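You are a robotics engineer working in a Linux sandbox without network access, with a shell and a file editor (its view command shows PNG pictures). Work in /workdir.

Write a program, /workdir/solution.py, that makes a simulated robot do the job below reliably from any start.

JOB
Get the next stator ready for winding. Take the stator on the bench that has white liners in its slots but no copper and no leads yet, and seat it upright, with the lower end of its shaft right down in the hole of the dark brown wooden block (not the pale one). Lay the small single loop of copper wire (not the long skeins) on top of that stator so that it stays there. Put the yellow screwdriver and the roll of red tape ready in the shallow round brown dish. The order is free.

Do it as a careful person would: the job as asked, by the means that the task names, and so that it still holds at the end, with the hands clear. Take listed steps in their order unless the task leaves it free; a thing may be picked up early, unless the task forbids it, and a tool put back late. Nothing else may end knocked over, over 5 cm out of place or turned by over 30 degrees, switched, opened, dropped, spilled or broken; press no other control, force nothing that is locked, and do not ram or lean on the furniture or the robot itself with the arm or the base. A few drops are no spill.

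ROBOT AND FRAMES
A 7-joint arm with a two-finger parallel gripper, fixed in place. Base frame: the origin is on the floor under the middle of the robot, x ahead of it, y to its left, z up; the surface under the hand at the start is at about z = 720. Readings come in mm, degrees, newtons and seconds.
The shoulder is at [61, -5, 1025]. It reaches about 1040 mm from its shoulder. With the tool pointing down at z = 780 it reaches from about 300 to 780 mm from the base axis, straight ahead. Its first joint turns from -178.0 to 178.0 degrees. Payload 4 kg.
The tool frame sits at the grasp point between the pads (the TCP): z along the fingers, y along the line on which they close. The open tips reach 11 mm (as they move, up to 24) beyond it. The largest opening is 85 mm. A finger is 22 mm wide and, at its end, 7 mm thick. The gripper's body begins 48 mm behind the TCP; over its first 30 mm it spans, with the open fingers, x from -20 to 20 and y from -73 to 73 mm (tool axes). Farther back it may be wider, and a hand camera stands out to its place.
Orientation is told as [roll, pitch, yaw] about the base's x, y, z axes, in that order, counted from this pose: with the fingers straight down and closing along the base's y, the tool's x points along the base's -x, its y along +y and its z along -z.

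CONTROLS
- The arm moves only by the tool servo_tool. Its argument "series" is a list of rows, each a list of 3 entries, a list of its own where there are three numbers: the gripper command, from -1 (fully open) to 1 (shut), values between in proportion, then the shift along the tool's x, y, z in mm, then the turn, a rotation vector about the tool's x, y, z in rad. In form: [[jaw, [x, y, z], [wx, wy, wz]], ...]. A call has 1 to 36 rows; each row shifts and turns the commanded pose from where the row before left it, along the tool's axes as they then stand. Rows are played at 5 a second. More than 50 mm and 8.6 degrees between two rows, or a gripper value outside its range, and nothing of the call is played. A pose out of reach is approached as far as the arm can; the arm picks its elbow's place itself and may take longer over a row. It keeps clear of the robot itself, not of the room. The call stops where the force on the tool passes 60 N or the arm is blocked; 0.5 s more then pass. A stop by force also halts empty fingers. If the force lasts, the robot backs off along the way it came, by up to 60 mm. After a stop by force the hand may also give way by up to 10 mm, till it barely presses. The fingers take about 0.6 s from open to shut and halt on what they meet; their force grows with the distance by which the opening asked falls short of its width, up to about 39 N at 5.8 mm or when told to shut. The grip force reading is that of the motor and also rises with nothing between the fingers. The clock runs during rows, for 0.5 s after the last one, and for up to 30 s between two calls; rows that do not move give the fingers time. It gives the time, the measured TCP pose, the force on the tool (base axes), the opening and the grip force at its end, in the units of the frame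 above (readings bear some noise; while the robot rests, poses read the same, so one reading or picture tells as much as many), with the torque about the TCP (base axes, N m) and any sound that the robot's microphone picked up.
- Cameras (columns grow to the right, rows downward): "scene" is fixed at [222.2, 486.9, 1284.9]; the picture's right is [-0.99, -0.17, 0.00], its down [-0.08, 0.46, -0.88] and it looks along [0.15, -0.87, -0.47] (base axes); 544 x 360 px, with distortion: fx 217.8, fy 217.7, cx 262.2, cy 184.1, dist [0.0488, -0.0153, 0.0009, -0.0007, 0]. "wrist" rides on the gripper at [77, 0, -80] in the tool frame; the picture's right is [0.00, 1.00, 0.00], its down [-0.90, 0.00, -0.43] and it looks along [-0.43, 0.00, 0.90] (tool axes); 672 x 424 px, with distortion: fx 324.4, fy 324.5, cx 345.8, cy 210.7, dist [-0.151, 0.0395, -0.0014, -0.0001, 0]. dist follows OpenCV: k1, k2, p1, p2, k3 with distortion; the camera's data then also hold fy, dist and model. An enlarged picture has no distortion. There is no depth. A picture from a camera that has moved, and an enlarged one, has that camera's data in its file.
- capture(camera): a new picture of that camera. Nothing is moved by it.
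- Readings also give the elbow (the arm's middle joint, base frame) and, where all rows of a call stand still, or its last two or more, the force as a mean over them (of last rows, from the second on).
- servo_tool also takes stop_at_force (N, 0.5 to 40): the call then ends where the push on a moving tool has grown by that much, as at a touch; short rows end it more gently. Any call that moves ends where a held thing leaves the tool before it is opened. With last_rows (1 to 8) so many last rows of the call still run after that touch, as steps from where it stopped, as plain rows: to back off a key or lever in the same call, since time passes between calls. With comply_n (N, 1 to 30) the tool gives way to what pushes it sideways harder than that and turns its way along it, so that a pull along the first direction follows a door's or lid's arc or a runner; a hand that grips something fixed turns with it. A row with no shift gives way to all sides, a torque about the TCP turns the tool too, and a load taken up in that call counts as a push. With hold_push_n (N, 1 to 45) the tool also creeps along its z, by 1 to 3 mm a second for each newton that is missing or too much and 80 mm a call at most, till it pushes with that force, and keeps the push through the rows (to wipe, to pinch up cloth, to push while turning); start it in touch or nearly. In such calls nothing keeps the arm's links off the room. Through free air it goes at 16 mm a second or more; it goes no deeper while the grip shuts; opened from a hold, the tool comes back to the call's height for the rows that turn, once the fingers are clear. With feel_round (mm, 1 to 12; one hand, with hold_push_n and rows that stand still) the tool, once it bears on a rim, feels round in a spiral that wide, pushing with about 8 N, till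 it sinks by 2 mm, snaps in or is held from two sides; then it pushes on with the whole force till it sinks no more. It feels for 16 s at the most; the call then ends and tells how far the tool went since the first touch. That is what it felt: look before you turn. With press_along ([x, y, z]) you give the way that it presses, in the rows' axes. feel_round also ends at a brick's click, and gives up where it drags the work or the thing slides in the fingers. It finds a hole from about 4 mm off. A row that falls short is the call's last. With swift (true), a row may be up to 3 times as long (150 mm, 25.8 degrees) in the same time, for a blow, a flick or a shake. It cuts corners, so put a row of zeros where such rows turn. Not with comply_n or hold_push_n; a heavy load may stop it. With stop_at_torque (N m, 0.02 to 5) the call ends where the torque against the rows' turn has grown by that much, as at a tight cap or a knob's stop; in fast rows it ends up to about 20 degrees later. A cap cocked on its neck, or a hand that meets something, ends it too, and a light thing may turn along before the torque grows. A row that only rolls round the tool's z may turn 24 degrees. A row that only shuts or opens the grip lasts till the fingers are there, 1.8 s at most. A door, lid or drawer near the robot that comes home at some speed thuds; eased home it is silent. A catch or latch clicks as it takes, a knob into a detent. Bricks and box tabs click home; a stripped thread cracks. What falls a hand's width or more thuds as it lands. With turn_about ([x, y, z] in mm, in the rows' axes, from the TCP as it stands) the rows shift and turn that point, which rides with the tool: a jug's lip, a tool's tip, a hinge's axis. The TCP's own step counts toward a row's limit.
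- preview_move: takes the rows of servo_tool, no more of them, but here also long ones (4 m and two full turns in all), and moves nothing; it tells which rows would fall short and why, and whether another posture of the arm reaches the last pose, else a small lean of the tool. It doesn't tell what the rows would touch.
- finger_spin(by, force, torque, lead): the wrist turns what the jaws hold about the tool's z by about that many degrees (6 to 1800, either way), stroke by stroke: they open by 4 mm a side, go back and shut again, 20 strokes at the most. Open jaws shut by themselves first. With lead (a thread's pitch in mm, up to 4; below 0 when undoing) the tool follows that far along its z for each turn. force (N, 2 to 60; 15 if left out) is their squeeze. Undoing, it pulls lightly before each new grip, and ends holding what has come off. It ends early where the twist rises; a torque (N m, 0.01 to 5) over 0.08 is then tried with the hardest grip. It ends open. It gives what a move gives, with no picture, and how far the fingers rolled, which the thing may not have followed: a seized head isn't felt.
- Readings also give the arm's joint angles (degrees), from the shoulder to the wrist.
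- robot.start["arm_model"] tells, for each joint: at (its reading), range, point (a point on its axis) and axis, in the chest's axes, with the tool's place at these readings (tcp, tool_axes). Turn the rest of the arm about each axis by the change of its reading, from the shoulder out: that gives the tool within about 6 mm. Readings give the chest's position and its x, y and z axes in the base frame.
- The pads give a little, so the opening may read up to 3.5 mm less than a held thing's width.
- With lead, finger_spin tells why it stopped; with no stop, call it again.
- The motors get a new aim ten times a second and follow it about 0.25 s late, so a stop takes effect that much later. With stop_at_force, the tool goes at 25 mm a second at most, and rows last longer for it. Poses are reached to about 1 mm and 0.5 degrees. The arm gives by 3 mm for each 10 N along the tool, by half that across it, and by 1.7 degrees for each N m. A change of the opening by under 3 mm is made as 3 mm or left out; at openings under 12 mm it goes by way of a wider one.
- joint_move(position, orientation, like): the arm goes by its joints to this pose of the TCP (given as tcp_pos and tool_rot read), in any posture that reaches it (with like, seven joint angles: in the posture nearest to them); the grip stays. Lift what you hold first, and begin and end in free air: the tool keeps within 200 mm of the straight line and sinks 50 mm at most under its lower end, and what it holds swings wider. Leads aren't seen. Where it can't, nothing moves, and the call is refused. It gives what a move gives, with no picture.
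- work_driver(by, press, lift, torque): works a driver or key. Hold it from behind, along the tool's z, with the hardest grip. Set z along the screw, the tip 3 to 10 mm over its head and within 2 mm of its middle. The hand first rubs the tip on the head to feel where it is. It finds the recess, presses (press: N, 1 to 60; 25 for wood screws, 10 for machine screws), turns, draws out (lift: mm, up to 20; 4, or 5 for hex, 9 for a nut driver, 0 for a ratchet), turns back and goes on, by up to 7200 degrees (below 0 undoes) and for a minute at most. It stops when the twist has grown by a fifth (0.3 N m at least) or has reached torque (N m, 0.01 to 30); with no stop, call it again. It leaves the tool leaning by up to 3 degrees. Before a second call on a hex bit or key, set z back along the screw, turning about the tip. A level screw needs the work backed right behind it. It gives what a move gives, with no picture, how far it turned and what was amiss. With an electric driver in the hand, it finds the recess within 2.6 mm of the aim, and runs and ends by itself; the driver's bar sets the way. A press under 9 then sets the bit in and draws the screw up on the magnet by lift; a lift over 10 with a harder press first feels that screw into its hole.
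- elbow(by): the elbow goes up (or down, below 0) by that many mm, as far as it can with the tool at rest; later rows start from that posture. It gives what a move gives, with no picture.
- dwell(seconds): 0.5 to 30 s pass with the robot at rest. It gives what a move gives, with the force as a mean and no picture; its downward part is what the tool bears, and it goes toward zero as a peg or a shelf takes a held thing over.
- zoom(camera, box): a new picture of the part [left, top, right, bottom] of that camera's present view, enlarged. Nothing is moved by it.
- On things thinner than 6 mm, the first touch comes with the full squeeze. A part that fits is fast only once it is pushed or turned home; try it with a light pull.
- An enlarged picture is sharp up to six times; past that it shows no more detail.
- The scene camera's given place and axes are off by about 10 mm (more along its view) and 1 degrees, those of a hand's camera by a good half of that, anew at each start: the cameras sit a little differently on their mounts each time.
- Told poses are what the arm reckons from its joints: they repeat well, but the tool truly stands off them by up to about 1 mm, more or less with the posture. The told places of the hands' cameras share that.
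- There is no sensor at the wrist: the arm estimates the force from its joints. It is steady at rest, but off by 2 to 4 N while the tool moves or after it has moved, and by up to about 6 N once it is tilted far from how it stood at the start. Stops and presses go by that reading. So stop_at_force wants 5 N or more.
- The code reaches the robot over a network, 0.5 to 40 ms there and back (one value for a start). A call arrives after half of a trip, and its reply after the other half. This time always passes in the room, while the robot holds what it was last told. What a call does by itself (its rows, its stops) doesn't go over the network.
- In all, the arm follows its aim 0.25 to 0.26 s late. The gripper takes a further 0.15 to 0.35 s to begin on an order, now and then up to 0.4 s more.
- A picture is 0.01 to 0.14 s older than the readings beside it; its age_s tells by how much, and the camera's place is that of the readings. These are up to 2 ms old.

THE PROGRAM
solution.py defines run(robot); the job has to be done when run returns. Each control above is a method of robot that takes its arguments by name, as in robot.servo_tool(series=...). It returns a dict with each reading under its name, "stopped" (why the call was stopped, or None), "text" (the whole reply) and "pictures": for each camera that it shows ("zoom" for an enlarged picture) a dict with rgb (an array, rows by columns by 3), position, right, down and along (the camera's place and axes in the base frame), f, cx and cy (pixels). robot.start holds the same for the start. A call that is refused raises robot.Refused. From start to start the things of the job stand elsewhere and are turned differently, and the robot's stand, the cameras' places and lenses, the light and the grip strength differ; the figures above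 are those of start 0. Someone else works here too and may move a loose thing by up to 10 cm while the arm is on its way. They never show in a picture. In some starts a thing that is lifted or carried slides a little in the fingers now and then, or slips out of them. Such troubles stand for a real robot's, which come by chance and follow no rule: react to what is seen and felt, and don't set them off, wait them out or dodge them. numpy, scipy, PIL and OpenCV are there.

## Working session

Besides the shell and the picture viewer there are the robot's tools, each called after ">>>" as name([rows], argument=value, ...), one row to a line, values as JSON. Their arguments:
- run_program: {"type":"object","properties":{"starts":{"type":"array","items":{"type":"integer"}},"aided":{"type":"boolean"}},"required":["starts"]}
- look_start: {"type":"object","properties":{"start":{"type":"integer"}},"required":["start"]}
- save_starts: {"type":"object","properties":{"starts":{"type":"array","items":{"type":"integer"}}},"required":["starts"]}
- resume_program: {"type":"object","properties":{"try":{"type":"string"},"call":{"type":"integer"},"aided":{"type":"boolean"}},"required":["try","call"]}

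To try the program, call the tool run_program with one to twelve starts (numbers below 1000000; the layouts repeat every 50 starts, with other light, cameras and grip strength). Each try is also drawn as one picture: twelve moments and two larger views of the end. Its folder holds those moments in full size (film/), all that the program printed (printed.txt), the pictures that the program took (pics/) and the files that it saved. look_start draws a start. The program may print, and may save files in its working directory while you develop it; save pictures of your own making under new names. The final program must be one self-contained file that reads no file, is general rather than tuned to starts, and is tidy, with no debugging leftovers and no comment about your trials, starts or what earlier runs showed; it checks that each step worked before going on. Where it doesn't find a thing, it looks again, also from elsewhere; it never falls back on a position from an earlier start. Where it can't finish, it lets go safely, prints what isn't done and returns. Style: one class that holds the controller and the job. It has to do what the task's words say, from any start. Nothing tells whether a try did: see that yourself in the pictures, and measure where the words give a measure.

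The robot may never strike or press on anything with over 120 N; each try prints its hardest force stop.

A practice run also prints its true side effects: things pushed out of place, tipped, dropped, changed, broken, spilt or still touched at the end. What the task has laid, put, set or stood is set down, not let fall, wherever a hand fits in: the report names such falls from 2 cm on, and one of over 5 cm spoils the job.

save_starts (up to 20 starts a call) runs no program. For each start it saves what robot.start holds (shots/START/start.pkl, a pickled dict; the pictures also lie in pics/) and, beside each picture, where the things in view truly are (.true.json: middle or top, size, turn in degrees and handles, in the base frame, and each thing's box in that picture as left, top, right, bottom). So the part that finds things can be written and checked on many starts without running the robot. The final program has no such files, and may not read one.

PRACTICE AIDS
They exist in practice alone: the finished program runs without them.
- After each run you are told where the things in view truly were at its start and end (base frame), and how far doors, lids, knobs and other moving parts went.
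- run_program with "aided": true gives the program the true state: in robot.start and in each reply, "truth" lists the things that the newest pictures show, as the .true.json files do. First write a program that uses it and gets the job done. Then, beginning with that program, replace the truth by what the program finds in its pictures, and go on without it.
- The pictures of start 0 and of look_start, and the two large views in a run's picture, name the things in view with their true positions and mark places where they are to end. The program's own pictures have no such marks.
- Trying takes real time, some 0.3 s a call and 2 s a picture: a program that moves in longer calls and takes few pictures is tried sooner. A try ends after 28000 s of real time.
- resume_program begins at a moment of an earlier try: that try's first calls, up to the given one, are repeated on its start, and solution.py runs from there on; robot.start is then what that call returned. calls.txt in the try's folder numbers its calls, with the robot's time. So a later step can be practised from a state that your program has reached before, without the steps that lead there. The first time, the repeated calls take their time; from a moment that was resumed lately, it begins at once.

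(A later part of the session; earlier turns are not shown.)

```bash
cd /workdir; cat solution.py | sed -n 1,420p
```

```text
"""Get a lined stator ready for winding.

The tape and the screwdriver go into the dish, the stator is seated in the dark block,
and the copper loop is laid on it, round its shaft. Everything is found with the hand's
camera. Lengths are in mm and, unless said otherwise, in the base frame.
"""
from types import SimpleNamespace

import cv2
import numpy as np
from scipy.optimize import least_squares
from scipy.spatial.transform import Rotation

UP = np.array([0.0, 0.0, 1.0])
TOOL_AT_ZERO = np.diag([-1.0, 1.0, -1.0])
BENCH = 720.0
BENCH_MIDDLE, BENCH_REACH = np.array([620.0, -190.0, BENCH]), 500.0
REST = np.array([520.0, -100.0, 1030.0])    # a place for the hand, high over the bench
POSTURE = [0, 30, 0, 80, 0, 75, 0]          # joint angles with room to move every way
CLUTTER = 48.0                      # the height of the low things on the bench
SHAFT_END, BEARING_TOP, SHAFT_TOP = -38.3, 18.7, 75.7   # along the stator, from its liners
HOLE_DEPTH = 20.0

# Where each thing belongs, and how much higher it lies there than on the bench.
HOMES = {"tape": ("dish", 6), "screwdriver": ("dish", 18), "stator": ("block", 25),
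         "loop": ("stator", 66)}

# The bench is looked over from these places: x, y, distance, heading, slant (degrees).
SURVEY = [(430, -430, 420, -45, 10), (420, -40, 420, 0, 10), (700, -120, 400, -70, -5),
          (800, 30, 360, 0, -15), (680, 40, 340, 70, 20)]


class WindingPrep:
    """The arm's controller, its sight and the job."""

    def __init__(self, robot):
        self.robot = robot
        self.jaw = -1.0
        self.read(robot.start)
        lens, arm = robot.start["pictures"]["wrist"], robot.start["arm_model"]
        self.lens_place = self.rot.T @ (np.array(lens["position"]) - self.pos)
        self.lens_along = self.rot.T @ np.array(lens["along"])
        self.shoulder = np.array(arm["point"][1]) + robot.start["chest position"]
        self.hand_length = np.linalg.norm(np.subtract(arm["tcp"], arm["point"][5]))
        self.mount_error = np.zeros(6)
        self.bench_colour = None
        self.shapes = self.make_shapes()
        self.random = np.random.default_rng(0)
        self.things = {}
        self.fallen = set()
        self.held = None
        self.view = None

    # ------------------------------------------------------------------ geometry

    @staticmethod
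    def unit(v):
        v = np.asarray(v, float)
        return v / np.linalg.norm(v, axis=-1, keepdims=True)

    @staticmethod
    def level(angle):
        """The level unit vector with this bearing (degrees)."""
        return np.array([np.cos(np.radians(angle)), np.sin(np.radians(angle)), 0.0])

    @staticmethod
    def bearing(v):
        return np.degrees(np.arctan2(v[1], v[0]))

    @staticmethod
    def apart(a, b):
        """The distance of two points in plan."""
        return np.hypot(a[..., 0] - b[..., 0], a[..., 1] - b[..., 1])

    @staticmethod
    def turned(axis, angle):
        return Rotation.from_euler(axis, angle, degrees=True).as_matrix()

    @classmethod
    def swing(cls, a, b):
        """The shortest rotation that takes unit vector a to unit vector b."""
        normal = np.cross(a, b)
        size = np.linalg.norm(normal)
        return Rotation.from_rotvec(normal * np.arctan2(size, a @ b) / max(size, 1e-9))

    @classmethod
    def pointing(cls, heading, lean=0.0):
        """The tool's axes with the camera's side at this heading and the fingers leaning to it."""
        return cls.turned("z", heading + 180) @ TOOL_AT_ZERO @ cls.turned("y", lean)

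    @staticmethod
    def tip_reach(opening):
        """How far the fingertips stand beyond the TCP at this opening."""
        return np.interp(opening, [0, 15, 30, 40, 50, 62, 75, 85],
                         [24.0, 24.3, 23.6, 22.6, 21.0, 18.5, 14.8, 11.0])

    def viewpoint(self, target, distance, heading, slant):
        """The pose whose camera looks at target, slanting from upright towards the fingers."""
        rot = self.pointing(heading, np.degrees(np.arcsin(-self.lens_along[0])) - slant)
        return target - rot @ (self.lens_place + distance * self.lens_along), rot

    # ------------------------------------------------------------------ motion

    def read(self, reply):
        self.reply = reply
        self.pos = np.array(reply["tcp_pos"], float)
        self.rot = self.turned("xyz", reply["tool_rot"]) @ TOOL_AT_ZERO
        self.opening = reply["opening"]
        return reply

    def split(self, pos, rot, near):
        """The tool's lean from upright (rad), its heading and the last joint's roll (degrees)."""
        lean = self.swing(-UP, rot[:, 2])
        roll = self.bearing(lean.inv().apply(rot[:, 0])) - self.bearing(pos)
        roll = near + (roll - near + 180) % 360 - 180
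        return lean.as_rotvec(), roll + self.bearing(pos), roll

    def line(self, start, end, step=45.0, turn=7.0):
        """Poses along a straight line, rolling the way round that the last joint allows."""
        lean0, heading0, roll = self.split(*start, self.reply["joint angles"][6])
        lean1, heading1, _ = self.split(*end, np.clip(roll, -15, 15))
        angle = np.hypot(np.degrees(np.linalg.norm(lean1 - lean0)), heading1 - heading0)
        count = int(np.ceil(max(np.linalg.norm(end[0] - start[0]) / step, angle / turn, 1)))
        return [(start[0] + share * (end[0] - start[0]),
                 Rotation.from_rotvec(lean0 + share * (lean1 - lean0)).as_matrix()
                 @ self.pointing(heading0 + share * (heading1 - heading0)))
                for share in np.arange(1, count + 1) / count]

    def move(self, pos, rot=None, step=45.0, touch=None):
        """Go straight to a pose. Gives the reason where the robot stopped short, else None."""
        poses = [(self.pos, self.rot)]
        poses += self.line(poses[0], (pos, self.rot if rot is None else rot), step)
        rows = [[self.jaw, (rot0.T @ (pos1 - pos0)).tolist(),
                 Rotation.from_matrix(rot0.T @ rot1).as_rotvec().tolist()]
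                for (pos0, rot0), (pos1, rot1) in zip(poses, poses[1:])]
        rows.append([self.jaw, [0, 0, 0], [0, 0, 0]])
        options = {} if touch is None else {"stop_at_force": touch}
        for first in range(0, len(rows), 36):
            if self.read(self.robot.servo_tool(series=rows[first:first + 36], **options))["stopped"]:
                break
        if self.held and "left the tool" in (self.reply["stopped"] or ""):
            self.held.gone = True
        return self.reply["stopped"]

    def go(self, pos, rot=None, step=45.0):
        """A move through free air, which has to arrive."""
        stopped = self.move(pos, rot, step)
        if not stopped and np.linalg.norm(self.pos - pos) > 3:
            stopped = self.move(pos, rot, step)
        if stopped or np.linalg.norm(self.pos - pos) > 15:
            raise RuntimeError(stopped or "a place was out of reach")

    def grip(self, opening):
        self.jaw = float(np.clip(1 - opening / 42.5, -1, 1))
        self.read(self.robot.servo_tool(series=[[self.jaw, [0, 0, 0], [0, 0, 0]]] * 2))

    def ready_hand(self):
        """Open the hand and, where the arm is wound up close to its joints' ends, bring it round."""
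        self.grip(85)
        joints = self.reply["joint angles"]
        if min(joints[1], joints[5] + 20) < -10 or np.abs(joints[0:5:2]).max() > 125:
            self.move(np.r_[self.pos[:2], max(self.pos[2], BENCH + 200)])
            self.move(REST)
            self.read(self.robot.joint_move(position=REST.tolist(), orientation=[0, 0, 180], like=POSTURE))

    # ------------------------------------------------------------------ reach and room

    def stretch(self, pos, rot):
        """The distance from the shoulder to the wrist."""
        return np.linalg.norm(pos - self.hand_length * rot[:, 2] - self.shoulder)

    def gaps(self, points, but=None):
        """How far each point is from the nearest known thing, taken as upright cylinders."""
        gaps = np.full(len(points), 100.0)
        for name, thing in self.things.items():
            shape = self.shapes[name]
            for x, z, radius in shape.bulk if name != but else ():
                top = thing.place + thing.rot @ [x, 0, z]
                out = self.apart(points, top)
                gaps = np.minimum(gaps, np.max([out - radius, shape.hollow - out, points[:, 2] - top[2]], 0))
        return gaps

    def hand_points(self, pos, rot):
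        """Outer points of the fingers, the gripper's body, the camera and what is held."""
        half = self.opening / 2
        points = np.array([[x, side * y, z] for side in (-1, 1) for x, y, z in (
            (0, half + 8, self.tip_reach(self.opening)), (0, half + 32, -12 - half / 1.5),
            (0, 62 + half / 4, -62), (38, 35, -85), (-38, 35, -85), (-45, 30, -150),
            (100, 45, -75), (60, 45, -60))])
        if self.held:
            outline = self.shapes[self.held.shape].outline
            points = np.r_[points, self.held.place + outline @ self.held.rot.T]
        return pos + points @ rot.T

    def awkwardness(self, pos, rot, but=None):
        """A cost for a pose: hard to reach, close to something, or a long way round to turn to."""
        stretches = [self.stretch(pos + lift * UP, rot) for lift in (0, 60)]
        _, now, roll = self.split(self.pos, self.rot, self.reply["joint angles"][6])
        _, heading, roll = self.split(pos, rot, np.clip(roll, -15, 15))
        return (4 * max(0, max(stretches) - 690) + 4 * max(0, 290 - min(stretches))
                + 8 * max(0, 20 - self.gaps(self.hand_points(pos, rot), but).min())
                + 0.1 * abs(heading - now) + 0.8 * max(0, abs(roll) - 140))

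    def travel(self, pos, rot, step=45.0):
        """Go to a pose as low as is safe: up, across over whatever is in the way, and down."""
        for height in min(self.pos[2], pos[2]) + np.arange(0, 200, 12):
            ends = [(p + max(0, height - p[2]) * UP, r) for p, r in ((self.pos, self.rot), (pos, rot))]
            points = np.concatenate([self.hand_points(*pose) for pose in self.line(*ends, 25, 12)])
            if points[:, 2].min() > BENCH + CLUTTER + 8 and self.gaps(points).min() > 12:
                break
        for pose in ends + [(pos, rot)]:
            if np.linalg.norm(pose[0] - self.pos) > 1.5 or np.abs(pose[1] - self.rot).max() > 0.01:
                self.go(*pose, step)

    # ------------------------------------------------------------------ the hand's camera

    def look(self):
        self.view = self.view_of(self.robot.capture(camera="wrist")["pictures"]["wrist"])
        if self.bench_colour is not None:
            self.add_layers(self.view)
        return self.view

    def view_of(self, picture):
        """A picture with its camera and the mask of what the fingers leave free."""
        left, _, right = np.linalg.svd(np.column_stack([picture[k] for k in ("right", "down", "along")]))
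        view = SimpleNamespace(
            rgb=np.asarray(picture["rgb"]), told_place=np.array(picture["position"], float),
            told_axes=left @ right, dist=np.array(picture["dist"], float),
            matrix=np.array([[picture["f"], 0, picture["cx"]],
                             [0, picture["fy"], picture["cy"]], [0, 0, 1.0]]),
            pos=self.pos, rot=self.rot, opening=self.opening)
        self.correct(view, self.mount_error)
        self.mask_fingers(view)
        return view

    @staticmethod
    def correct(view, error):
        view.place = view.told_place + view.told_axes @ error[:3]
        view.axes = view.told_axes @ Rotation.from_rotvec(error[3:], degrees=True).as_matrix()

    def mask_fingers(self, view):
        height, width = view.rgb.shape[:2]
        pixels = np.dstack(np.meshgrid(np.arange(1.5, width, 4), np.arange(1.5, height, 4)))
        rays = self.rays(view, pixels) @ view.axes.T @ view.rot
        eye = view.rot.T @ (view.place - view.pos)
        hidden = np.zeros(pixels.shape[:2], bool)
        for face in (19.0, 12.0, 4.0, -4.0, -12.0):
            reach = (face - eye[0]) / np.minimum(rays[..., 0], -1e-6)
            back = self.tip_reach(view.opening) - eye[2] - reach * rays[..., 2]
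            out = np.abs(eye[1] + reach * rays[..., 1]) - view.opening / 2
            thick = np.interp(back, [0, 10, 28, 48, 58, 100], [8, 12, 16, 19, 34, 62])
            inner = np.interp(back, [40, 75], [-1, min(-1, 8 - view.opening / 2)])
            hidden |= (back > (-2 if face < 15 else 42)) & (out > inner) & (out < thick)
        view.free = cv2.resize((~hidden).astype(np.float32), (width, height))

    def rays(self, view, pixels):
        """Unit rays through these pixels, in the camera's axes."""
        flat = cv2.undistortPointsIter(np.reshape(pixels, (-1, 1, 2)).astype(float), view.matrix,
                                       view.dist, None, None, (cv2.TERM_CRITERIA_COUNT, 20, 0))
        rays = self.unit(np.column_stack([flat[:, 0], np.ones(len(flat))]))
        return rays.reshape(np.shape(pixels)[:-1] + (3,))

    @staticmethod
    def project(view, points):
        """Columns and rows at which these points show; far outside for those that don't."""
        local = (points - view.place).astype(np.float32) @ view.axes.astype(np.float32)
        depth = np.maximum(local[..., 2], 1.0)
        x, y = local[..., 0] / depth, local[..., 1] / depth
        k1, k2, p1, p2, k3 = view.dist.astype(np.float32)
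        r2 = x * x + y * y
        outside = r2 > 2.2
        r2 = np.minimum(r2, 2.2)
        gain = 1 + r2 * (k1 + r2 * (k2 + r2 * k3))
        (fx, _, cx), (_, fy, cy) = view.matrix[:2].astype(np.float32)
        column = fx * (x * gain + 2 * p1 * x * y + p2 * (r2 + 2 * x * x)) + cx
        row = fy * (y * gain + p1 * (r2 + 2 * y * y) + 2 * p2 * x * y) + cy
        return np.where(outside, np.float32(-99), column), row

    def sample(self, view, layer, points):
        """A layer of the picture at a two-dimensional array of points, and how far each is in sight."""
        pixels = self.project(view, points)
        return [cv2.remap(image, *pixels, cv2.INTER_LINEAR) for image in (layer, view.free)]

    def calibrate(self, views):
        """Find how the camera truly sits on the hand, from features that the views share."""
        sift, matcher, features, pairs = cv2.SIFT_create(1500, 3, 0.012), cv2.BFMatcher(), [], []
        for view in views:
            grey = cv2.cvtColor(view.rgb, cv2.COLOR_RGB2GRAY)
            free = cv2.erode((view.free > 0.5).astype(np.uint8), np.ones((25, 25), np.uint8))
            points, codes = sift.detectAndCompute(grey, free)
            if len(points) < 10:
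                continue
            rays = self.rays(view, np.array([p.pt for p in points]) - 0.25)
            for other, other_rays, other_codes in features:
                good = np.array([(a.queryIdx, a.trainIdx)
                                 for a, b in matcher.knnMatch(codes, other_codes, k=2)
                                 if a.distance < 0.78 * b.distance]).reshape(-1, 2).astype(int)
                pairs.append((view, other, rays[good[:, 0]], other_rays[good[:, 1]]))
            features.append((view, rays, codes))

        def misses(error):
            for view in views:
                self.correct(view, error)
            found = []
            for view, other, rays, other_rays in pairs:
                a, b = rays @ view.axes.T, other_rays @ other.axes.T
                line = self.unit(other.place - view.place)
                spread = np.sqrt(2 - (a @ line) ** 2 - (b @ line) ** 2)
                found.append(view.matrix[0, 0] * (np.cross(a, b) @ line) / spread)
            return np.concatenate(found)

        error = np.zeros(6)
        for limit in (20.0, 5.0, 1.5):
            keep = np.abs(misses(error)) < limit
            error = least_squares(lambda e: np.r_[misses(e)[keep], e / [12, 12, 12, 2, 2, 2]],
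                                  error, loss="soft_l1", f_scale=limit / 4).x
        misses(error)
        self.mount_error = error
        for view in views:
            self.mask_fingers(view)
        return keep.sum()

    # ------------------------------------------------------------------ colours

    @staticmethod
    def log_colour(view):
        """Brightness, redness and yellowness of each pixel, on a logarithmic scale."""
        log = np.log(cv2.GaussianBlur(view.rgb.astype(np.float32), (0, 0), 0.7) + 6)
        return cv2.transform(log, np.float32([[0, 1, 0], [1, -1, 0], [0, 1, -1]]))

    def note_bench_colour(self, views):
        """All colours are judged against the bare bench, the commonest dark thing in sight."""
        points, seen = self.plan(BENCH_MIDDLE, 330, 6.0, BENCH), []
        for view in views:
            colours, free = self.sample(view, self.log_colour(view), points)
            seen.append(colours[free > 0.99])
        seen = np.concatenate(seen)
        low, high = np.percentile(seen[:, 0], [15, 45])
        self.bench_colour = np.median(seen[(seen[:, 0] >= low) & (seen[:, 0] <= high)], axis=0)

    def add_layers(self, view):
        """Soft masks, from 0 to 1, of the materials that the job's things are made of."""
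        def ramp(values, none, full):
            return np.clip((values - none) / (full - none), 0, 1)

        light, red, yellow = cv2.split(self.log_colour(view) - self.bench_colour)
        pale = light - 2.5 * red
        ground = cv2.morphologyEx(pale, cv2.MORPH_OPEN, np.ones((11, 11), np.uint8))
        liner = (ramp(pale - ground, 0.28, 0.75) * ramp(ground, 0.6, 0.1)
                 * ramp(red, 0.12, 0.02) * ramp(red, -0.4, -0.25))
        view.layers = {
            "light": light,
            "red": red,
            "pale": pale,
            "tape": ramp(red, 0.35, 0.55) * ramp(yellow, 0.3, 0.15) * ramp(light, -1.1, -0.8),
            "amber": ramp(yellow, 0.5, 0.85),
            "black": ramp(light, 0.4, 0.0) * ramp(yellow, 0.4, 0.15) * ramp(red, 0.15, 0.03),
            "copper": ramp(red, 0.14, 0.3) * ramp(light, 0.5, 0.0) * ramp(yellow, 0.7, 0.5)
            * ramp(yellow, -0.02, 0.08),
            "wood": ramp(light, 0.0, 0.2) * ramp(light, 1.1, 0.85) * ramp(red, -0.06, 0.04),
            "ruddy": ramp(red - yellow, -0.14, -0.05),
            "blue": ramp(red, -0.35, -0.55) * ramp(yellow, -0.15, -0.3),
            "dark": ramp(light, -0.6, -1.0),
            "brown": ramp(red, 0.05, 0.15) * ramp(red, 0.6, 0.45) * ramp(red - yellow, 0.0, 0.08),
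            "speckle": ramp(cv2.GaussianBlur(liner, (0, 0), 4), 0.0, 0.2),
        }

    @staticmethod
    def plan(middle, reach, pitch, height):
        """A level square grid of points."""
        steps = np.arange(-reach, reach + pitch / 2, pitch)
        x, y = np.meshgrid(middle[0] + steps, middle[1] + steps)
        return np.dstack([x, y, np.full_like(x, height)])

    # ------------------------------------------------------------------ the things' shapes

    @staticmethod
    def egg(length, width, z, taper=0.0, count=48):
        """An oval outline from its half sizes, narrower towards +x by taper."""
        t = (np.arange(count) + 0.5) * 2 * np.pi / count
        return np.column_stack([length * np.cos(t), np.sin(t) * (width - taper * np.cos(t)),
                                np.full(count, z)])

    @classmethod
    def rings(cls, radii, z, count=48):
        """Circles about the z axis, ordered by bearing."""
        return np.stack([cls.egg(r, r, z, 0, count) for r in radii], 1).reshape(-1, 3)

    @classmethod
    def square(cls, half):
        circle = cls.rings([1.0], 0)
        return half * circle / np.abs(circle).max(1, keepdims=True)

    @staticmethod
    def strip(start, end, sides, z=0.0, count=8):
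        return np.array([[x, y, z] for x in np.linspace(start, end, count) for y in sides], float)

    @classmethod
    def liners(cls, margin, z):
        """The outlines of a stator's two rings of slot liners."""
        found = []
        for slot in range(28):
            middle, length, width = ((50.5, 6.5, 4.0), (35.4, 6.6, 3.3))[slot % 2]
            outline = cls.egg(length + margin, width + margin, z, -0.45 * (width + margin), 6)
            found.append((outline + [middle, 0, 0]) @ cls.turned("z", slot * 360 / 28))
        return np.concatenate(found)

    @classmethod
    def make_shapes(cls):
        """Each thing's look and size, in its own frame.

        rest: the frame's height over the bench. turns: the bearings worth telling apart.
        patches: (layer, whether it shows there, points).
        edges: (layer, a clear contrast or None for any, points on its high side and on its low one).
        enough: the agreement of its edges at which it counts as seen.
        sight: the share of its edges that has to be in sight to agree fully.
        tilt, spin: how far a fit may turn it about its x and y axes, and about its z axis.
        tries: how many poses a fit tries at first.
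        slides: how far down its z axis it is looked for in the hand, where it may have slid.
        outline: its lowest, outermost points.
```

```bash
cd /workdir; cat solution.py | sed -n 420,760p
```

```text
        outline: its lowest, outermost points.
        bulk: the cylinders that the hand keeps clear of, as x and z of the top, and radius.
        hollow: the radius of the free room inside it.
        """
        rings, strip, square = cls.rings, cls.strip, cls.square

        def shape(rest, patches, edges=(), **details):
            plain = dict(enough=0.33, sight=0, turns=(0,), tilt=(0, 0), spin=0, tries=400,
                         slides=(), outline=None, bulk=(), hollow=-np.inf)
            return SimpleNamespace(rest=rest, patches=patches, edges=edges, **{**plain, **details})

        def sectors(layer, points, count=4):
            return [(layer, True, part) for part in np.array_split(points, count)]

        def loop(length, width, taper):
            def line(margin):
                return cls.egg(length + margin, width + margin, 0, taper)
            return shape(
                4, sectors("copper", line(0)) + [("copper", False, line(m)) for m in (-10, 11)],
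                [("copper", 0.6, line(2), line(6.5)), ("copper", 0.6, line(-2), line(-6.5))],
                enough=0.38, turns=range(0, 360, 15), tilt=(12, 12), spin=20,
                outline=line(5)[::6] - 4 * UP, bulk=[(0, 4, 38)])

        stator_edges = [("pale", 0.7, cls.liners(0, 0), cls.liners(2.2, -1)),
                        ("light", 0.8, rings([5.7], SHAFT_TOP, 24), rings([3.3], SHAFT_TOP, 24))]
        return {
            "tape": shape(
                19, sectors("tape", rings([23, 27], 0, 24))
                + [("tape", False, rings([5, 12], 0, 12)), ("tape", False, rings([46], -8))],
                [("tape", 0.6, rings([21.5], 0, 32), rings([17.5], 0, 32)),
                 ("tape", 0.6, rings([29], 0, 16), rings([33], 0, 16))],
                enough=0.45, tilt=(20, 20), outline=rings([31], -19, 12), bulk=[(0, 0, 31)]),
            "screwdriver": shape(
                10, [("amber", True, strip(-56, -49, [-4, 0, 4], 4, 4)),
                     ("black", True, strip(-42, -22, [-5, 0, 5], 4)),
                     ("amber", True, strip(-13, 22, [-5, 0, 5], 4)),
                     ("amber", False, strip(-82, -68, [-4, 0, 4], 0, 4)),
                     ("amber", False, strip(-60, 80, [-17, 17], 0, 16))],
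                [("amber", 0.6, strip(-14, 16, [-7, 7]), strip(-14, 16, [-12, 12])),
                 ("amber", 0.6, strip(40, 80, [-2, 2]), strip(40, 80, [-7, 7])),
                 ("black", 0.6, strip(-42, -22, [-8, 8]), strip(-42, -22, [-13, 13])),
                 ("amber", 0.6, strip(-50, -16, [-6, -2, 2, 6], 9, 2),
                  strip(-45, -21, [-6, -2, 2, 6], 9, 2))],
                turns=range(0, 360, 8), tilt=(0, 20), spin=12, outline=strip(-62, 132, [0], -10, 12),
                bulk=[(x, 10, 14) for x in range(-50, 130, 20)]),
            "loop": loop(36.5, 20.5, 6.8),
            "squeezed loop": loop(40, 14.5, 2.5),
            "block": shape(
                45, [("wood", True, np.r_[square(22), square(48)]), ("ruddy", True, square(35)),
                     ("dark", True, rings([2, 5], 0, 8))],
                [("light", 0.8, rings([11.5], 0), rings([7.5], 0)),
                 ("light", 0.4, square(53), square(57))],
                enough=0.47, turns=range(0, 90, 10), spin=12, bulk=[(0, 0, 78)]),
            "dish": shape(
                40, sectors("brown", rings([75, 85, 95], -4), 2)
                + [("brown", False, rings([110, 116], -6)), ("brown", True, rings([40, 55, 65], -28))],
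                [("red", 0.12, rings([98], 0, 72), rings([104], 0, 72))],
                enough=0.42, bulk=[(0, 0, 101)], hollow=84),
            "stator": shape(
                38, sectors("speckle", rings([35, 43, 50], 0)) + [("copper", False, rings([25, 35], 0))],
                stator_edges, tilt=(28, 28), spin=14, tries=3000,
                bulk=[(0, 20, 62), (0, SHAFT_TOP, 25)]),
            "gripped stator": shape(
                38, [("black", True, rings([3], SHAFT_TOP, 8))],
                stator_edges + [("pale", None, rings([59.6], -2, 112), rings([62], -2, 112))],
                sight=0.6, spin=14, slides=(12, 24, 24, 36, 36),
                outline=np.r_[rings([61], -19, 12), [SHAFT_END * UP]]),
            "wound stator": shape(
                45, sectors("speckle", rings([20, 30, 40], -3), 3)
                + [("copper", True, rings([26, 32], 3)), ("black", True, rings([6, 14], 0)),
                   ("copper", False, rings([6, 14], 0)), ("copper", False, rings([52, 58], -5)),
                   ("speckle", False, rings([58, 64], -5)), ("black", False, rings([62, 70], -20)),
                   ("ruddy", False, rings([58, 64], -25))],
                bulk=[(0, 0, 52), (0, 85, 58)]),
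            "spool": shape(
                92, sectors("blue", rings([22, 40, 56], 0)) + [("blue", False, rings([68], 0))],
                bulk=[(0, 0, 61)]),
        }

    # ------------------------------------------------------------------ finding things

    def search(self, name, views, middle, reach, rise=0.0):
        """The likeliest level poses of a thing within reach of middle, from plan views."""
        shape, pitch, plans = self.shapes[name], 2.5, {}
        height = BENCH + shape.rest + rise
        half = int(max(np.linalg.norm(p, axis=1).max() for _, _, p in shape.patches) / pitch) + 2
        inner = np.s_[half:-half, half:-half]
        for layer, _, points in shape.patches:
            if (layer, points[0, 2]) not in plans:
                grid = self.plan(middle, reach + half * pitch, pitch, height + points[0, 2])
                samples = (self.sample(view, view.layers[layer], grid) for view in views)
                seen = sum(np.dstack([values * free, free]) for values, free in samples)
                plans[layer, points[0, 2]] = seen / np.maximum(seen[..., 1:], 1)
        scores = np.ones((len(shape.turns),) + grid[inner].shape[:2], np.float32)
        for score, angle in zip(scores, shape.turns):
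            for layer, shows, points in shape.patches:
                kernel = np.zeros((2 * half + 1, 2 * half + 1), np.float32)
                cells = np.rint(points @ self.turned("z", -angle) / pitch).astype(int) + half
                np.add.at(kernel, (cells[:, 1], cells[:, 0]), 1 / len(points))
                total, free = cv2.split(cv2.filter2D(plans[layer, points[0, 2]], -1, kernel)[inner])
                share = np.maximum(total, 0) / (free + 0.15)
                score *= share if shows else 1 - share
        best, found = scores.max(axis=0), []
        while len(found) < 3 and best.max() ** (1 / len(shape.patches)) > 0.35:
            row, column = np.unravel_index(best.argmax(), best.shape)
            place = np.r_[grid[inner][row, column, :2], height]
            found.append(SimpleNamespace(
                place=place, rot=self.turned("z", shape.turns[scores[:, row, column].argmax()]),
                patches=best.max() ** (1 / len(shape.patches))))
            best[self.apart(grid[inner], place) < 25] = 0
        return found

    def agreement(self, shape, views, places, rots, gap=9.0):
        """For many poses: how well the patches match, and the edges, read across at most gap."""
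        def seen(view, layer, points):
            spots = places[:, None] + points @ rots.transpose(0, 2, 1)
            values, free = self.sample(view, view.layers[layer], spots)
            if self.held:
                before_fingers = (spots - view.pos) @ view.rot[:, 0] > 12
                free[before_fingers & (self.apart(spots, view.pos) < 50)] = 1
            return values, free

        def tally(values, free):
            return np.array([(values * free).sum(1), free.sum(1) + 0.15 * free.shape[1] / len(views)])

        patches, edges = 1.0, 0.0
        for layer, shows, points in shape.patches:
            total, weight = sum(tally(*seen(view, layer, points)) for view in views)
            patches = patches * (total / weight if shows else 1 - total / weight)
        for layer, clear, high_side, low_side in shape.edges:
            across = low_side - high_side
            inward = across * np.maximum(0, 1 - gap / np.linalg.norm(across, axis=1))[:, None] / 2
            for view in views:
                high, high_free = seen(view, layer, high_side + inward)
                low, low_free = seen(view, layer, low_side - inward)
                contrast = (high - low) / clear if clear else np.abs(high - low)
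                edges = edges + tally(np.tanh(contrast), high_free * low_free)
        least = shape.sight * sum(len(edge[2]) for edge in shape.edges)
        return patches ** (1 / len(shape.patches)), edges[0] / np.maximum(edges[1], least)

    def fit(self, name, views, guess, limits, tries, about=None, doubt=0.0):
        """Improve a pose by a random search that narrows step by step.

        The limits are those of three shifts along and three turns about the axes of the pose
        about (its own, if there is none), and of a spin about its own z axis. Doubt is the
        cost of each millimetre, or two degrees, that the pose is changed by.
        """
        about, limits, elite = about or guess, np.array(limits, float), np.zeros((1, 7))
        for stage in range(16):
            count = tries if stage < 4 else 200
            sizes = 0.74 ** stage * self.random.choice([0.1, 0.7], size=(count, 7))
            noise = self.random.normal(size=(count, 7)) * sizes * limits
            steps = np.r_[elite, elite[self.random.integers(len(elite), size=count)] + noise]
            steps = np.clip(steps, -limits, limits)
            turns = Rotation.from_rotvec(steps[:, 3:6] @ about.rot.T, degrees=True).as_matrix()
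            places = about.place + steps[:, :3] @ about.rot.T + turns @ (guess.place - about.place)
            rots = turns @ guess.rot @ self.turned("z", steps[:, 6:])
            gap = np.interp(stage, [4, 12], [6.0, 2.4])
            patches, edges = self.agreement(self.shapes[name], views, places, rots, gap)
            change = np.linalg.norm(steps * [1, 1, 1, 0.5, 0.5, 0.5, 0], axis=1)
            order = np.argsort(doubt * change - edges - 0.3 * patches)
            elite = steps[order[:max(3, 24 - 3 * stage)]]
        places, rots = places[order[:1]], rots[order[:1]]
        (patches,), (edges,) = self.agreement(self.shapes[name], views, places, rots)
        return SimpleNamespace(place=places[0], rot=rots[0], patches=patches, edges=edges)

    def find(self, name, views, middle, reach, rise=0.0):
        """The pose of a thing that lies within reach of middle, so high over the bench, or None."""
        shape = self.shapes[name]
        free = rise > 0 or name == "stator"
        limits = np.r_[12, 12, free * np.r_[5, shape.tilt, 0], shape.spin]
        enough = shape.enough * (1.0 if len(views) == 1 else 0.76)
        guesses = self.search(name, views, middle, reach, rise)
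        for _ in range(2):
            found = [self.fit(name, views, guess, limits, shape.tries) for guess in guesses]
            found = [self.fit(name, views, thing, limits / 4, 300) for thing in found]
            found = [thing for thing in found if thing.edges > enough and thing.patches > 0.42]
            if found:
                return max(found, key=lambda thing: thing.edges + thing.patches)
        return None

    # ------------------------------------------------------------------ looking for things

    def look_over_bench(self):
        views = []
        for x, y, distance, heading, slant in SURVEY:
            self.travel(*self.viewpoint(np.array([x, y, BENCH]), distance, heading, slant))
            views.append(self.look())
        return views

    def survey(self):
        """Look over the bench, calibrate the camera and note where everything lies.

        Tells whether the pictures have enough in common to calibrate it by.
        """
        views = [self.look()]
        self.ready_hand()
        side = np.sign(self.reply["joint angles"][6])
        self.travel(*self.viewpoint(np.array([600.0, -60.0, BENCH]), 420, side * 120, 25))
        views += [self.look()] + self.look_over_bench()
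        if self.calibrate(views) < 100:
            return False
        self.note_bench_colour(views)
        for view in views:
            self.add_layers(view)
        for name in ("dish", "block", *HOMES):
            self.note(name, views, BENCH_MIDDLE, BENCH_REACH)
        for name in ("spool", "wound stator"):
            for thing in self.search(name, views, BENCH_MIDDLE, BENCH_REACH):
                if thing.patches > 0.5 and self.gaps(np.array([[*thing.place[:2], BENCH]]))[0] > 20:
                    self.things[name] = thing
                    break
        return True

    def note(self, name, views, middle, reach):
        """Look for a thing in these views, on the bench or where it belongs, and remember it."""
        found = [self.find(name, views, middle, reach)]
        home, rise = HOMES.get(name, (None, 0))
        if home in self.things and self.apart(self.things[home].place, middle) < reach + 60:
            found.append(self.find(name, views, self.things[home].place, 70, rise))
        found = [thing for thing in found if thing]
        if found:
            self.things[name] = max(found, key=lambda thing: thing.edges + thing.patches)
        return bool(found)

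    def overlook(self, target, distance):
        """Take a picture of a place from wherever is handiest."""
        poses = [(abs(slant - 10) * 0.4, self.viewpoint(target, distance, heading, slant))
                 for heading in range(0, 360, 20) for slant in (25, 10, -5, -20)]
        self.travel(*min(poses, key=lambda p: p[0] + self.awkwardness(*p[1]))[1])
        return self.look()

    def locate(self, name):
        """Find a thing afresh, with an empty hand: where it last was, then all over the bench."""
        self.ready_hand()
        if name in self.things:
            last = self.things[name].place
            for distance in (270, 400):
                if self.note(name, [self.overlook(last, distance)], last, distance * 0.55):
                    return self.things[name]
        views = self.look_over_bench()
        for some in [views] + [[view] for view in views]:
            if self.note(name, some, BENCH_MIDDLE, BENCH_REACH):
                last = self.things[name].place
                if self.note(name, [self.overlook(last, 270)], last, 130):
                    return self.things[name]
        self.things.pop(name, None)
        raise RuntimeError(f"the {name} is not to be found")

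    def hover(self, name, plan):
        """Go to where plan(thing) says and look, till the thing is seen to stay put.

        The plan gives the pose to look from, and the pose to go on to, which is returned.
        """
        for _ in range(5):
            last = self.things[name]
            self.travel(*plan(last)[0])
            self.check_hold(self.look())
            if self.note(name, [self.view], last.place, 130):
                if self.apart(self.things[name].place, last.place) < 12:
                    return plan(self.things[name])[1]
            elif self.held:
                self.find_while_carrying(name)
            else:
                self.locate(name)
        raise RuntimeError(f"the {name} was not seen to lie still")

    def find_while_carrying(self, name):
        """Look for a thing from higher up and to either side, without tilting what is held."""
        last, pos = self.things[name].place, self.pos
        for side in (0, 90, -90):
            self.travel(pos + 80 * UP + side * self.rot[:, 1], self.rot)
            if self.note(name, [self.look()], last, 150):
                return
        raise RuntimeError(f"the {name} is not to be seen")

    # ------------------------------------------------------------------ holding things

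    def take(self, name, shape=None):
        """Note that the hand now holds this thing, how, and where it came from."""
        thing = self.things.pop(name)
        self.held = SimpleNamespace(
            name=name, shape=shape or name, place=self.rot.T @ (thing.place - self.pos),
            rot=self.rot.T @ thing.rot, width=self.opening, source=(self.pos, self.rot), gone=False)
        self.held.place[1] = 0

    def in_hand(self):
        """Where the held thing is, in the base frame."""
        return SimpleNamespace(place=self.pos + self.rot @ self.held.place,
                               rot=self.rot @ self.held.rot)

    def tool_for(self, place, rot):
        """The tool's pose that brings the held thing to this pose."""
        tool = rot @ self.held.rot.T
        return place - tool @ self.held.place, tool

    def still_held(self):
        return not self.held.gone and self.opening > self.held.width - 6

    def check_hold(self, view=None):
        """Make sure that a held thing is still in the hand; with a view, see how it now sits."""
        if self.held and not self.still_held():
            raise RuntimeError(f"the {self.held.name} has slipped out of the fingers")
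        if self.held and view:
            held, shape, was = self.held, self.shapes[self.held.shape], self.in_hand()
            tool = SimpleNamespace(place=self.pos + 8 * self.rot[:, 2], rot=self.rot)
            limits, found = [16, 1.5, 16, 2, 35, 2, shape.spin], []
            for slide in (0, 0, 0, *shape.slides):
                guess = SimpleNamespace(place=was.place - slide * was.rot[:, 2], rot=was.rot)
                found.append(self.fit(held.shape, [view], guess, limits, 2500, tool, doubt=0.006))
            seen = max(found, key=lambda thing: thing.edges)
            if seen.edges < 0.2:
                raise RuntimeError(f"the {held.name} is not seen where it was held")
            held.place, held.rot = self.rot.T @ (seen.place - self.pos), self.rot.T @ seen.rot

    def release(self, wider, back):
        """Open the fingers a little and draw them back from the thing, which stays where it is."""
        self.grip(self.held.width + wider)
        self.things[self.held.name] = self.in_hand()
        self.held = None
        self.go(self.pos + back, step=15)

    def recover(self):
        """After trouble: put back what is still held, and get the hand clear."""
        if self.held:
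            self.read(self.robot.dwell(seconds=1))
            if self.still_held():
                pos, rot = self.held.source
                sunk = max(0, BENCH - self.hand_points(pos, rot)[:, 2].min())
                try:
                    self.travel(pos + (35 + sunk) * UP, rot, step=25)
                except RuntimeError:
                    pos, rot = np.r_[self.pos[:2], pos[2]], self.rot
                self.move(pos, rot, step=4, touch=6)
            else:
                self.fallen.add(self.held.name)
            self.grip(self.held.width + 20)
            thing = self.things[self.held.name] = self.in_hand()
            thing.place[2] = BENCH + self.shapes[self.held.name].rest
            self.held = None
        elif self.opening < 70:
```

```bash
cd /workdir; cat solution.py | sed -n 760,1060p; cat src/inject.py; cat src/dev.py; cat tools/build.sh
```

```text
        elif self.opening < 70:
            self.grip(self.opening + 15)
        self.move(self.pos - 50 * self.rot[:, 2] + 20 * UP, step=15)

    def hover_to_pinch(self, name, headings, along, height, width, upright=2):
        """Hover over a flat thing and give the pose for a grip from above.

        The fingertips come to stand along the thing's x axis and so high over the bench.
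        upright is the cost of each degree that the tool leans.
        """
        def poses(thing, heading, lean):
            rot = self.pointing(self.bearing(thing.rot[:, 0]) + heading, lean)
            tips = thing.place + along * thing.rot[:, 0]
            tips[2] += height - self.shapes[name].rest + 11 * abs(rot[2, 0])
            pos = tips - self.tip_reach(width) * rot[:, 2]
            return (pos - 65 * rot[:, 2], rot), (pos, rot)

        def plan(thing):
            options = [(abs(lean) * upright, poses(thing, heading, lean))
                       for heading in headings for lean in range(-28, 29, 4)]
            return min(options, key=lambda o: o[0] + self.awkwardness(*o[1][1], but=name))[1]

        self.ready_hand()
        return self.hover(name, plan)

    def close_in(self, name, pose, opening, width, shape=None):
        """Bring the fingers round a rigid thing and grip it."""
        self.grip(opening)
        self.go(pose[0] - 40 * pose[1][:, 2], pose[1], step=15)
        if self.move(*pose, step=5, touch=9) and np.linalg.norm(self.pos - pose[0]) > 4:
            raise RuntimeError(f"the fingers met something at the {name}")
        self.grip(0)
        if abs(self.opening - width) > 6:
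            raise RuntimeError(f"the fingers missed the {name}")
        self.take(name, shape)

    def lower(self, pos, rot, clear, past):
        """Lower the held thing from clear above a pose till it touches, or is past the pose.

        Gives how far above the pose it has stopped.
        """
        self.go(pos + clear * UP, rot, step=10)
        self.check_hold()
        self.move(pos - past * UP, rot, step=3, touch=6)
        if self.pos[2] > pos[2] + 5:
            self.check_hold()
        return self.pos[2] - pos[2]

    # ------------------------------------------------------------------ the job's steps

    def lay_in_dish(self, offsets, pitch, wider):
        """Lift the held thing and set it down in the dish, where there is the most room.

        It lies at one of the offsets from the middle, along and across its x axis, which
        is tilted up by pitch.
        """
        name = self.held.name
        height = BENCH + self.shapes[name].rest + HOMES[name][1]

        def plan(dish):
            poses = [self.tool_for(np.r_[dish.place[:2], height] + self.turned("z", bearing) @ [*offset, 0],
                                   self.turned("z", bearing) @ self.turned("y", -pitch))
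                     for bearing in range(0, 360, 15) for offset in offsets]
            pos, rot = min(poses, key=lambda pose: self.awkwardness(*pose, but="dish"))
            return (pos + 56 * UP, rot), (pos, rot)

        self.go(self.pos + 30 * UP, step=10)
        for _ in range(3):
            if self.lower(*self.hover("dish", plan), clear=25, past=2) < 12:
                return self.release(wider, 60 * UP)
        raise RuntimeError(f"the {name} doesn't go down into the dish")

    def put_tape_in_dish(self):
        pos, rot = self.hover_to_pinch("tape", range(0, 360, 15), along=0, height=6, width=61)
        self.things["tape"].rot = self.turned("z", self.bearing(rot[:, 0]))
        self.close_in("tape", (pos, rot), opening=85, width=61)
        self.lay_in_dish([(48, 0), (-48, 0)], pitch=0, wider=10)

    def put_screwdriver_in_dish(self):
        pose = self.hover_to_pinch("screwdriver", (0, 180), along=0, height=4, width=19)
        self.close_in("screwdriver", pose, opening=44, width=19)
        self.lay_in_dish([(-12, 18), (-12, -18)], pitch=8, wider=14)

    def plan_stator_grip(self, stator):
        """Take the shaft from the side and above, which keeps the heavy load near the shoulder.

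        The hand needs room on the way out, too, where it could catch another stator's leads.
        """
        def cost(rot):
            points = self.hand_points(pos, rot)
            way_out = np.concatenate([points - back * self.level(self.bearing(pos)) for back in (0, 25, 50)])
            stretch = self.stretch(pos, rot)
            return (0.2 * stretch + 4 * max(0, stretch - 680)
                    + 6 * max(0, 8 - self.gaps(way_out, "stator").min()))

        axis = stator.rot[:, 2]
        pos, lean = stator.place + 47 * axis, self.swing(UP, axis).as_matrix()
        rot = min((lean @ self.pointing(heading, 60) for heading in range(0, 360, 3)), key=cost)
        return (pos - 60 * rot[:, 2] + 35 * UP, rot), (pos, rot)

    def draw_stator_out(self):
        """Far out the arm can't bear the whole stator, so it rises as it is drawn in.

        The disc is steered between its neighbours; it may pass between the spool's flanges.
        """
        def room(points):
            return np.minimum(self.gaps(points, but="spool"), self.gaps(points) + 20).min()

        start = self.pos[2]
        for count in range(16):
            disc = self.in_hand().place
            if np.hypot(*disc[:2]) < 780 and self.gaps(disc[None])[0] > 85:
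                break
            ways = {turn: self.level(self.bearing(-disc) + turn) for turn in range(-75, 76, 3)}
            turn = max(ways, key=lambda t: min(room(disc + np.outer([20, 40, 60], ways[t])), 90) - abs(t) / 8)
            if self.move(self.pos + 20 * ways[turn] + (2 if count else 5) * UP, step=7):
                raise RuntimeError("the stator doesn't come along")
            self.check_hold()
        self.held.source = np.r_[self.pos[:2], start], self.rot
        self.go(np.r_[self.pos[:2], start + 35], step=10)
        self.check_hold(self.look())
        if -self.held.place @ self.held.rot[:, 2] > SHAFT_TOP - 8:
            raise RuntimeError("the stator has slid to the end of its shaft")

    def plan_seating(self, block):
        """The pose with the shaft down in the hole, and one beside it from which the hole shows."""
        place = block.place - (HOLE_DEPTH + SHAFT_END) * UP
        rot = self.in_hand().rot
        upright = self.swing(rot[:, 2], UP).as_matrix() @ rot
        options = []
        for turn in range(0, 360, 10):
            pos, tool = self.tool_for(place, self.turned("z", turn) @ upright)
            facing = self.turned("z", self.bearing(tool[:, 2]))
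            for side in (-125, 125):
                aside = pos + facing @ [-80, side, HOLE_DEPTH + 26]
                cost = (self.awkwardness(pos, tool, "block") + self.awkwardness(aside, tool, "block")
                        + max(0, 360 - self.stretch(pos, tool)) + 0.3 * self.apart(aside, BENCH_MIDDLE))
                options.append((cost, (aside, tool), (pos, tool)))
        return min(options, key=lambda option: option[0])[1:]

    def seat_stator(self):
        if "block" not in self.things:
            self.locate("block")
        self.locate("stator")
        self.grip(50)
        pose = self.hover("stator", self.plan_stator_grip)
        self.close_in("stator", pose, opening=38, width=15, shape="gripped stator")
        self.draw_stator_out()
        for _ in range(4):
            pos, rot = self.hover("block", self.plan_seating)
            self.go(pos + (HOLE_DEPTH + 20) * UP, rot, step=25)
            self.check_hold(self.look())
            rot = self.in_hand().rot
            pose = self.tool_for(self.things["block"].place - (HOLE_DEPTH + SHAFT_END) * UP,
                                 self.swing(rot[:, 2], UP).as_matrix() @ rot)
            if abs(self.lower(*pose, clear=HOLE_DEPTH + 6, past=9)) < 5:
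                return self.release(30, 40 * UP - 50 * self.rot[:, 2])
            self.go(pose[0] + (HOLE_DEPTH + 26) * UP, step=10)
        raise RuntimeError("the shaft doesn't go into the hole")

    def squeeze_loop(self):
        """Close on the thin loop in short stages, with the fingertips sliding on the bench."""
        pos, rot = self.hover_to_pinch("loop", (0, 180), along=-4, height=1, width=70, upright=17)
        self.grip(70)
        self.go(pos - 10 * rot[:, 2], rot, step=15)
        for _ in range(3):
            self.move(pos - 6 * UP, step=2, touch=5)
            if self.pos[2] < pos[2] + 2:
                break
        rows, last = [], self.opening
        for opening in (63, 56, 49, 42, 35):
            self.jaw = 1 - opening / 42.5
            rise = self.tip_reach(opening) - self.tip_reach(last)
            rows += [[self.jaw, [0, 0, 0], [0, 0, 0]], [self.jaw, [0, 0, -0.7 * rise], [0, 0, 0]]]
            last = opening
        self.read(self.robot.servo_tool(series=rows))
        self.take("loop", "squeezed loop")
        self.go(self.pos + 20 * UP, step=5)
        self.go(self.pos + 50 * UP, step=15)
        self.check_hold(self.look())
        if self.in_hand().rot[2, 2] < np.cos(np.radians(14)):
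            raise RuntimeError("the loop hangs askew in the fingers")

    def lay_loop(self):
        """Squeeze the loop from outside, so that it stays level, and lower it over the shaft."""
        def plan(stator):
            place = stator.place + (BEARING_TOP + 5) * UP
            rot = self.in_hand().rot
            poses = [self.tool_for(place, self.turned("z", turn) @ rot) for turn in range(0, 360, 15)]
            pos, tool = min(poses, key=lambda pose: self.awkwardness(*pose, but="stator"))
            return (pos + (SHAFT_TOP + 15) * UP - 38 * tool[:, 0], tool), (pos, tool)

        if not self.in_place("stator"):
            raise RuntimeError("the loop has to wait for the stator")
        self.squeeze_loop()
        pos, rot = self.hover("stator", plan)
        self.go(pos + SHAFT_TOP * UP, rot, step=15)
        short = self.lower(pos, rot, clear=SHAFT_TOP - BEARING_TOP + 5, past=0)
        below = self.fit("stator", [self.look()], self.things["stator"], [5, 5, 3, 2, 2, 0, 5], 600)
        if short > 8 or below.edges < 0.25:
            self.go(self.pos + 70 * UP, step=10)
            raise RuntimeError("the loop doesn't go down over the shaft")
        self.release(28, 75 * UP)

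    # ------------------------------------------------------------------ the whole job

    def in_place(self, name):
        """Whether a thing, as last seen, is where it belongs."""
        thing, home = self.things.get(name), self.things.get(HOMES[name][0])
        if thing is None or home is None:
            return False
        if name == "stator":
            end = thing.place + SHAFT_END * thing.rot[:, 2]
            return (thing.rot[2, 2] > np.cos(np.radians(6)) and self.apart(end, home.place) < 130
                    and abs(end[2] - home.place[2] + HOLE_DEPTH) < 8)
        if name == "loop":
            return self.apart(thing.place, home.place) < 35 and thing.place[2] > home.place[2] - 5
        return self.apart(thing.place, home.place) < 65

    def loop_lies_on(self, stator):
        """Whether the last picture shows copper all round the stator's shaft."""
        points = stator.place + self.rings(np.arange(19, 52, 1.5), 5, 60)
        copper, free = self.sample(self.view, self.view.layers["copper"], points.reshape(6, -1, 3))
        return np.sum((copper * free).mean(axis=1) > 0.035) >= 4

    def confirm(self, name):
        """Look whether a thing is where it belongs; where it isn't, find it."""
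        if name == "stator":
            self.locate(name)
        else:
            home = self.locate(HOMES[name][0])
            if name == "loop" and self.loop_lies_on(home):
                self.things[name] = SimpleNamespace(place=home.place, rot=home.rot)
            elif not self.note(name, [self.view], home.place, 100):
                self.locate(name)
        return self.in_place(name)

    def persist(self, what, attempt):
        """Repeat attempt(count) till it tells that it has worked, getting clear after any trouble."""
        for count in range(5):
            try:
                if attempt(count):
                    return True
            except (RuntimeError, self.robot.Refused) as trouble:
                print(f"With the {what}: {trouble}.")
                self.recover()
        return False

    def see_to(self, name, step, look_first):
        """Carry out a step till it is seen to have worked.

        What has only fallen into the dish is taken up again and set down where it should lie.
        """
        def attempt(count):
            there = self.confirm(name) if look_first or count else self.in_place(name)
            if there and not (name in self.fallen and HOMES[name][0] == "dish"):
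                return True
            self.fallen.discard(name)
            step()
            return self.confirm(name)

        return self.persist(name, attempt)

    def work(self):
        """Do the four steps, then look at each result once more and mend what has changed."""
        steps = {"tape": self.put_tape_in_dish, "screwdriver": self.put_screwdriver_in_dish,
                 "stator": self.seat_stator, "loop": self.lay_loop}
        undone = list(steps)
        if self.persist("survey", lambda _: self.survey()):
            for name, step in steps.items():
                unseen = name not in self.things or HOMES[name][0] not in self.things
                self.see_to(name, step, look_first=unseen)
            undone = [name for name, step in steps.items() if not self.see_to(name, step, look_first=True)]
        print("Not in place: " + ", ".join(undone) + "." if undone else "The job is done.")


def run(robot):
    WindingPrep(robot).work()

import os
SC={86:('stator',1,0.5),87:('stator',1,1.0),88:('stator',2,0.6),89:('loop',1,0.5),100:('tape',1,0.5),101:('screwdriver',1,0.85),
    102:('stator',1,0.1),103:('loop',1,1.0),104:('tape',1,0.7),105:('screwdriver',1,0.4),106:('loop',1,0.8),107:('stator',2,0.85)}
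def _go(s,pos,rot=None,step=45.0):
    sc=SC.get(int(os.getcwd().rsplit('start',1)[1]))
    if sc and s.held and s.held.name==sc[0] and s.apart(pos,s.pos)>80:
        s.n_long=getattr(s,'n_long',0)+1
        if s.n_long==sc[1]:
            P=s.line((s.pos,s.rot),(pos,s.rot if rot is None else rot),5,1); WindingPrep.go(s,*P[int(sc[2]*(len(P)-1))],step)
            w=s.opening; s.grip(w+25); s.grip(w-8); s.held.gone=True; raise RuntimeError('INJECTED drop')
    WindingPrep.go(s,pos,rot,step)
Dev.go=_go


# ---- development wrapper
import pickle, sys, time, traceback
np.set_printoptions(precision=1, suppress=True, linewidth=200)
TN={'tape':'insulating tape','screwdriver':'taped screwdriver','loop':'small copper coil','block':'dark varnishing stand','dish':'ceiling fan cover','stator':'lined stator'}
LOG=open('log.txt','w'); say=print
def print(*a):
    say(*a,file=LOG,flush=True)
    if isinstance(a[0],str) and a[0].split()[0] in('With','Not','The'): say(*a)
class Spy:
    def __init__(s, robot): s.r=robot; s.n=0; s.start=robot.start; s.Refused=robot.Refused; s.T={}; s.note(robot.start)
    def note(s,r):
        for t in r.get('truth') or []:
            o=s.T.get(t['name']); s.T[t['name']]=t
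            if t['name']=='stator lead':
                c=np.array(t['centre']); d=min(np.linalg.norm(c-p-[0,y,0]) for p in np.array([[827,-63,825],[831,-36,810],[837,-31,808]]) for y in (0,50,100))
                if d>2.5 and not getattr(s,'_lead',0): s._lead=1; print('LEAD moved',c,'False')
            elif o and 'centre' in t and np.linalg.norm(np.subtract(o['centre'],t['centre']))>3: print('      truth',t['name'],t['centre'],t.get('yaw'),t.get('tilt'))
    def __getattr__(s,k):
        if k[0]=='_': raise AttributeError(k)
        def f(**a):
            r=getattr(s.r,k)(**a); s.n+=1
            if k=='capture': s.note(r)
            else:
                print('  #%d %s t=%.0f'%(s.n,k[:5],r['time_s']),np.array(r['tcp_pos']),np.array(r['tool_rot']).round(),'op',r['opening'],'F',np.array(r['ft_force']),'q',np.array(r['joint angles']).round().astype(int),r['stopped'] or '', *[l for l in r['text'].split('\n') if 'ound' in l or 'heard' in l])
            return r
        return f
class Dev(WindingPrep):
    saved=[]
    def look(s):
        v=super().look(); k=SimpleNamespace(**{a:b for a,b in vars(v).items() if a not in('free','layers')}); k.truth=dict(s.robot.T); k.label=sys._getframe(1).f_code.co_name; k.held=s.held and SimpleNamespace(**vars(s.held)); s.saved.append(k)
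        print('  #%d LOOK %d'%(s.robot.n,len(s.saved)-1),k.label); return v
    def calibrate(s,v):
        n=super().calibrate(v); print('MATCHES',n); return n
    def note(s,name,views,m,r):
        ok=super().note(name,views,m,r); t=s.things.get(name)
        print('NOTE',name,ok and (t.place,'yaw %.0f tilt %.1f p%.2f e%.2f'%(s.bearing(t.rot[:,0]),np.degrees(np.arccos(min(1,t.rot[2,2]))),t.patches,t.edges))); return ok
    def fit(s,*a,**k):
        f=super().fit(*a,**k); s.fits=getattr(s,'fits',[])+[f]
        if sys._getframe(1).f_code.co_name=='lay_loop': print('HOLD below [] e%.2f p%.2f'%(f.edges,f.patches))
        return f
    def check_hold(s,view=None):
        if s.held and view: p,r=s.held.place,s.held.rot; s.fits=[]
        try: super().check_hold(view)
        finally:
            if s.held and view: print('HOLD',s.held.name,s.held.place,'moved',s.held.place-p,'turned',np.degrees(Rotation.from_matrix(s.held.rot@r.T).as_rotvec()),'e%.2f'%max([f.edges for f in s.fits],default=-1))
    def lower(s,*a,**k):
        d=super().lower(*a,**k); print('LOWER %.1f'%d); return d
    def loop_lies_on(s,st):
        c,f=s.sample(s.view,s.view.layers['copper'],(st.place+s.rings(np.arange(19,52,1.5),5,60)).reshape(6,-1,3)); s.dev_copper=(c*f).mean(1); return super().loop_lies_on(st)
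    def confirm(s,name):
        ok=super().confirm(name); print('CONFIRM',name,ok,getattr(s,'dev_copper',np.zeros(0))*100 if name=='loop' else ''); return ok
    def survey(s):
        ok=super().survey(); print('CAL',s.mount_error,s.bench_colour*10,[(n,s.things[n].place,round(float(s.things[n].patches),2)) for n in ('spool','wound stator') if n in s.things]); return ok
def run(robot):
    j=Dev(Spy(robot))
    try: j.work()
    except Exception: traceback.print_exc(file=sys.stdout)
    finally: pickle.dump((j.mount_error,j.saved),open('views.pkl','wb'))
#!/bin/sh
cd /workdir
cat src/p[0-9]*.py > solution.py
[ "$1" = dev ] && cat src/dev.py >> solution.py
python3 -c "import ast;ast.parse(open('solution.py').read())" && wc -l solution.py
```

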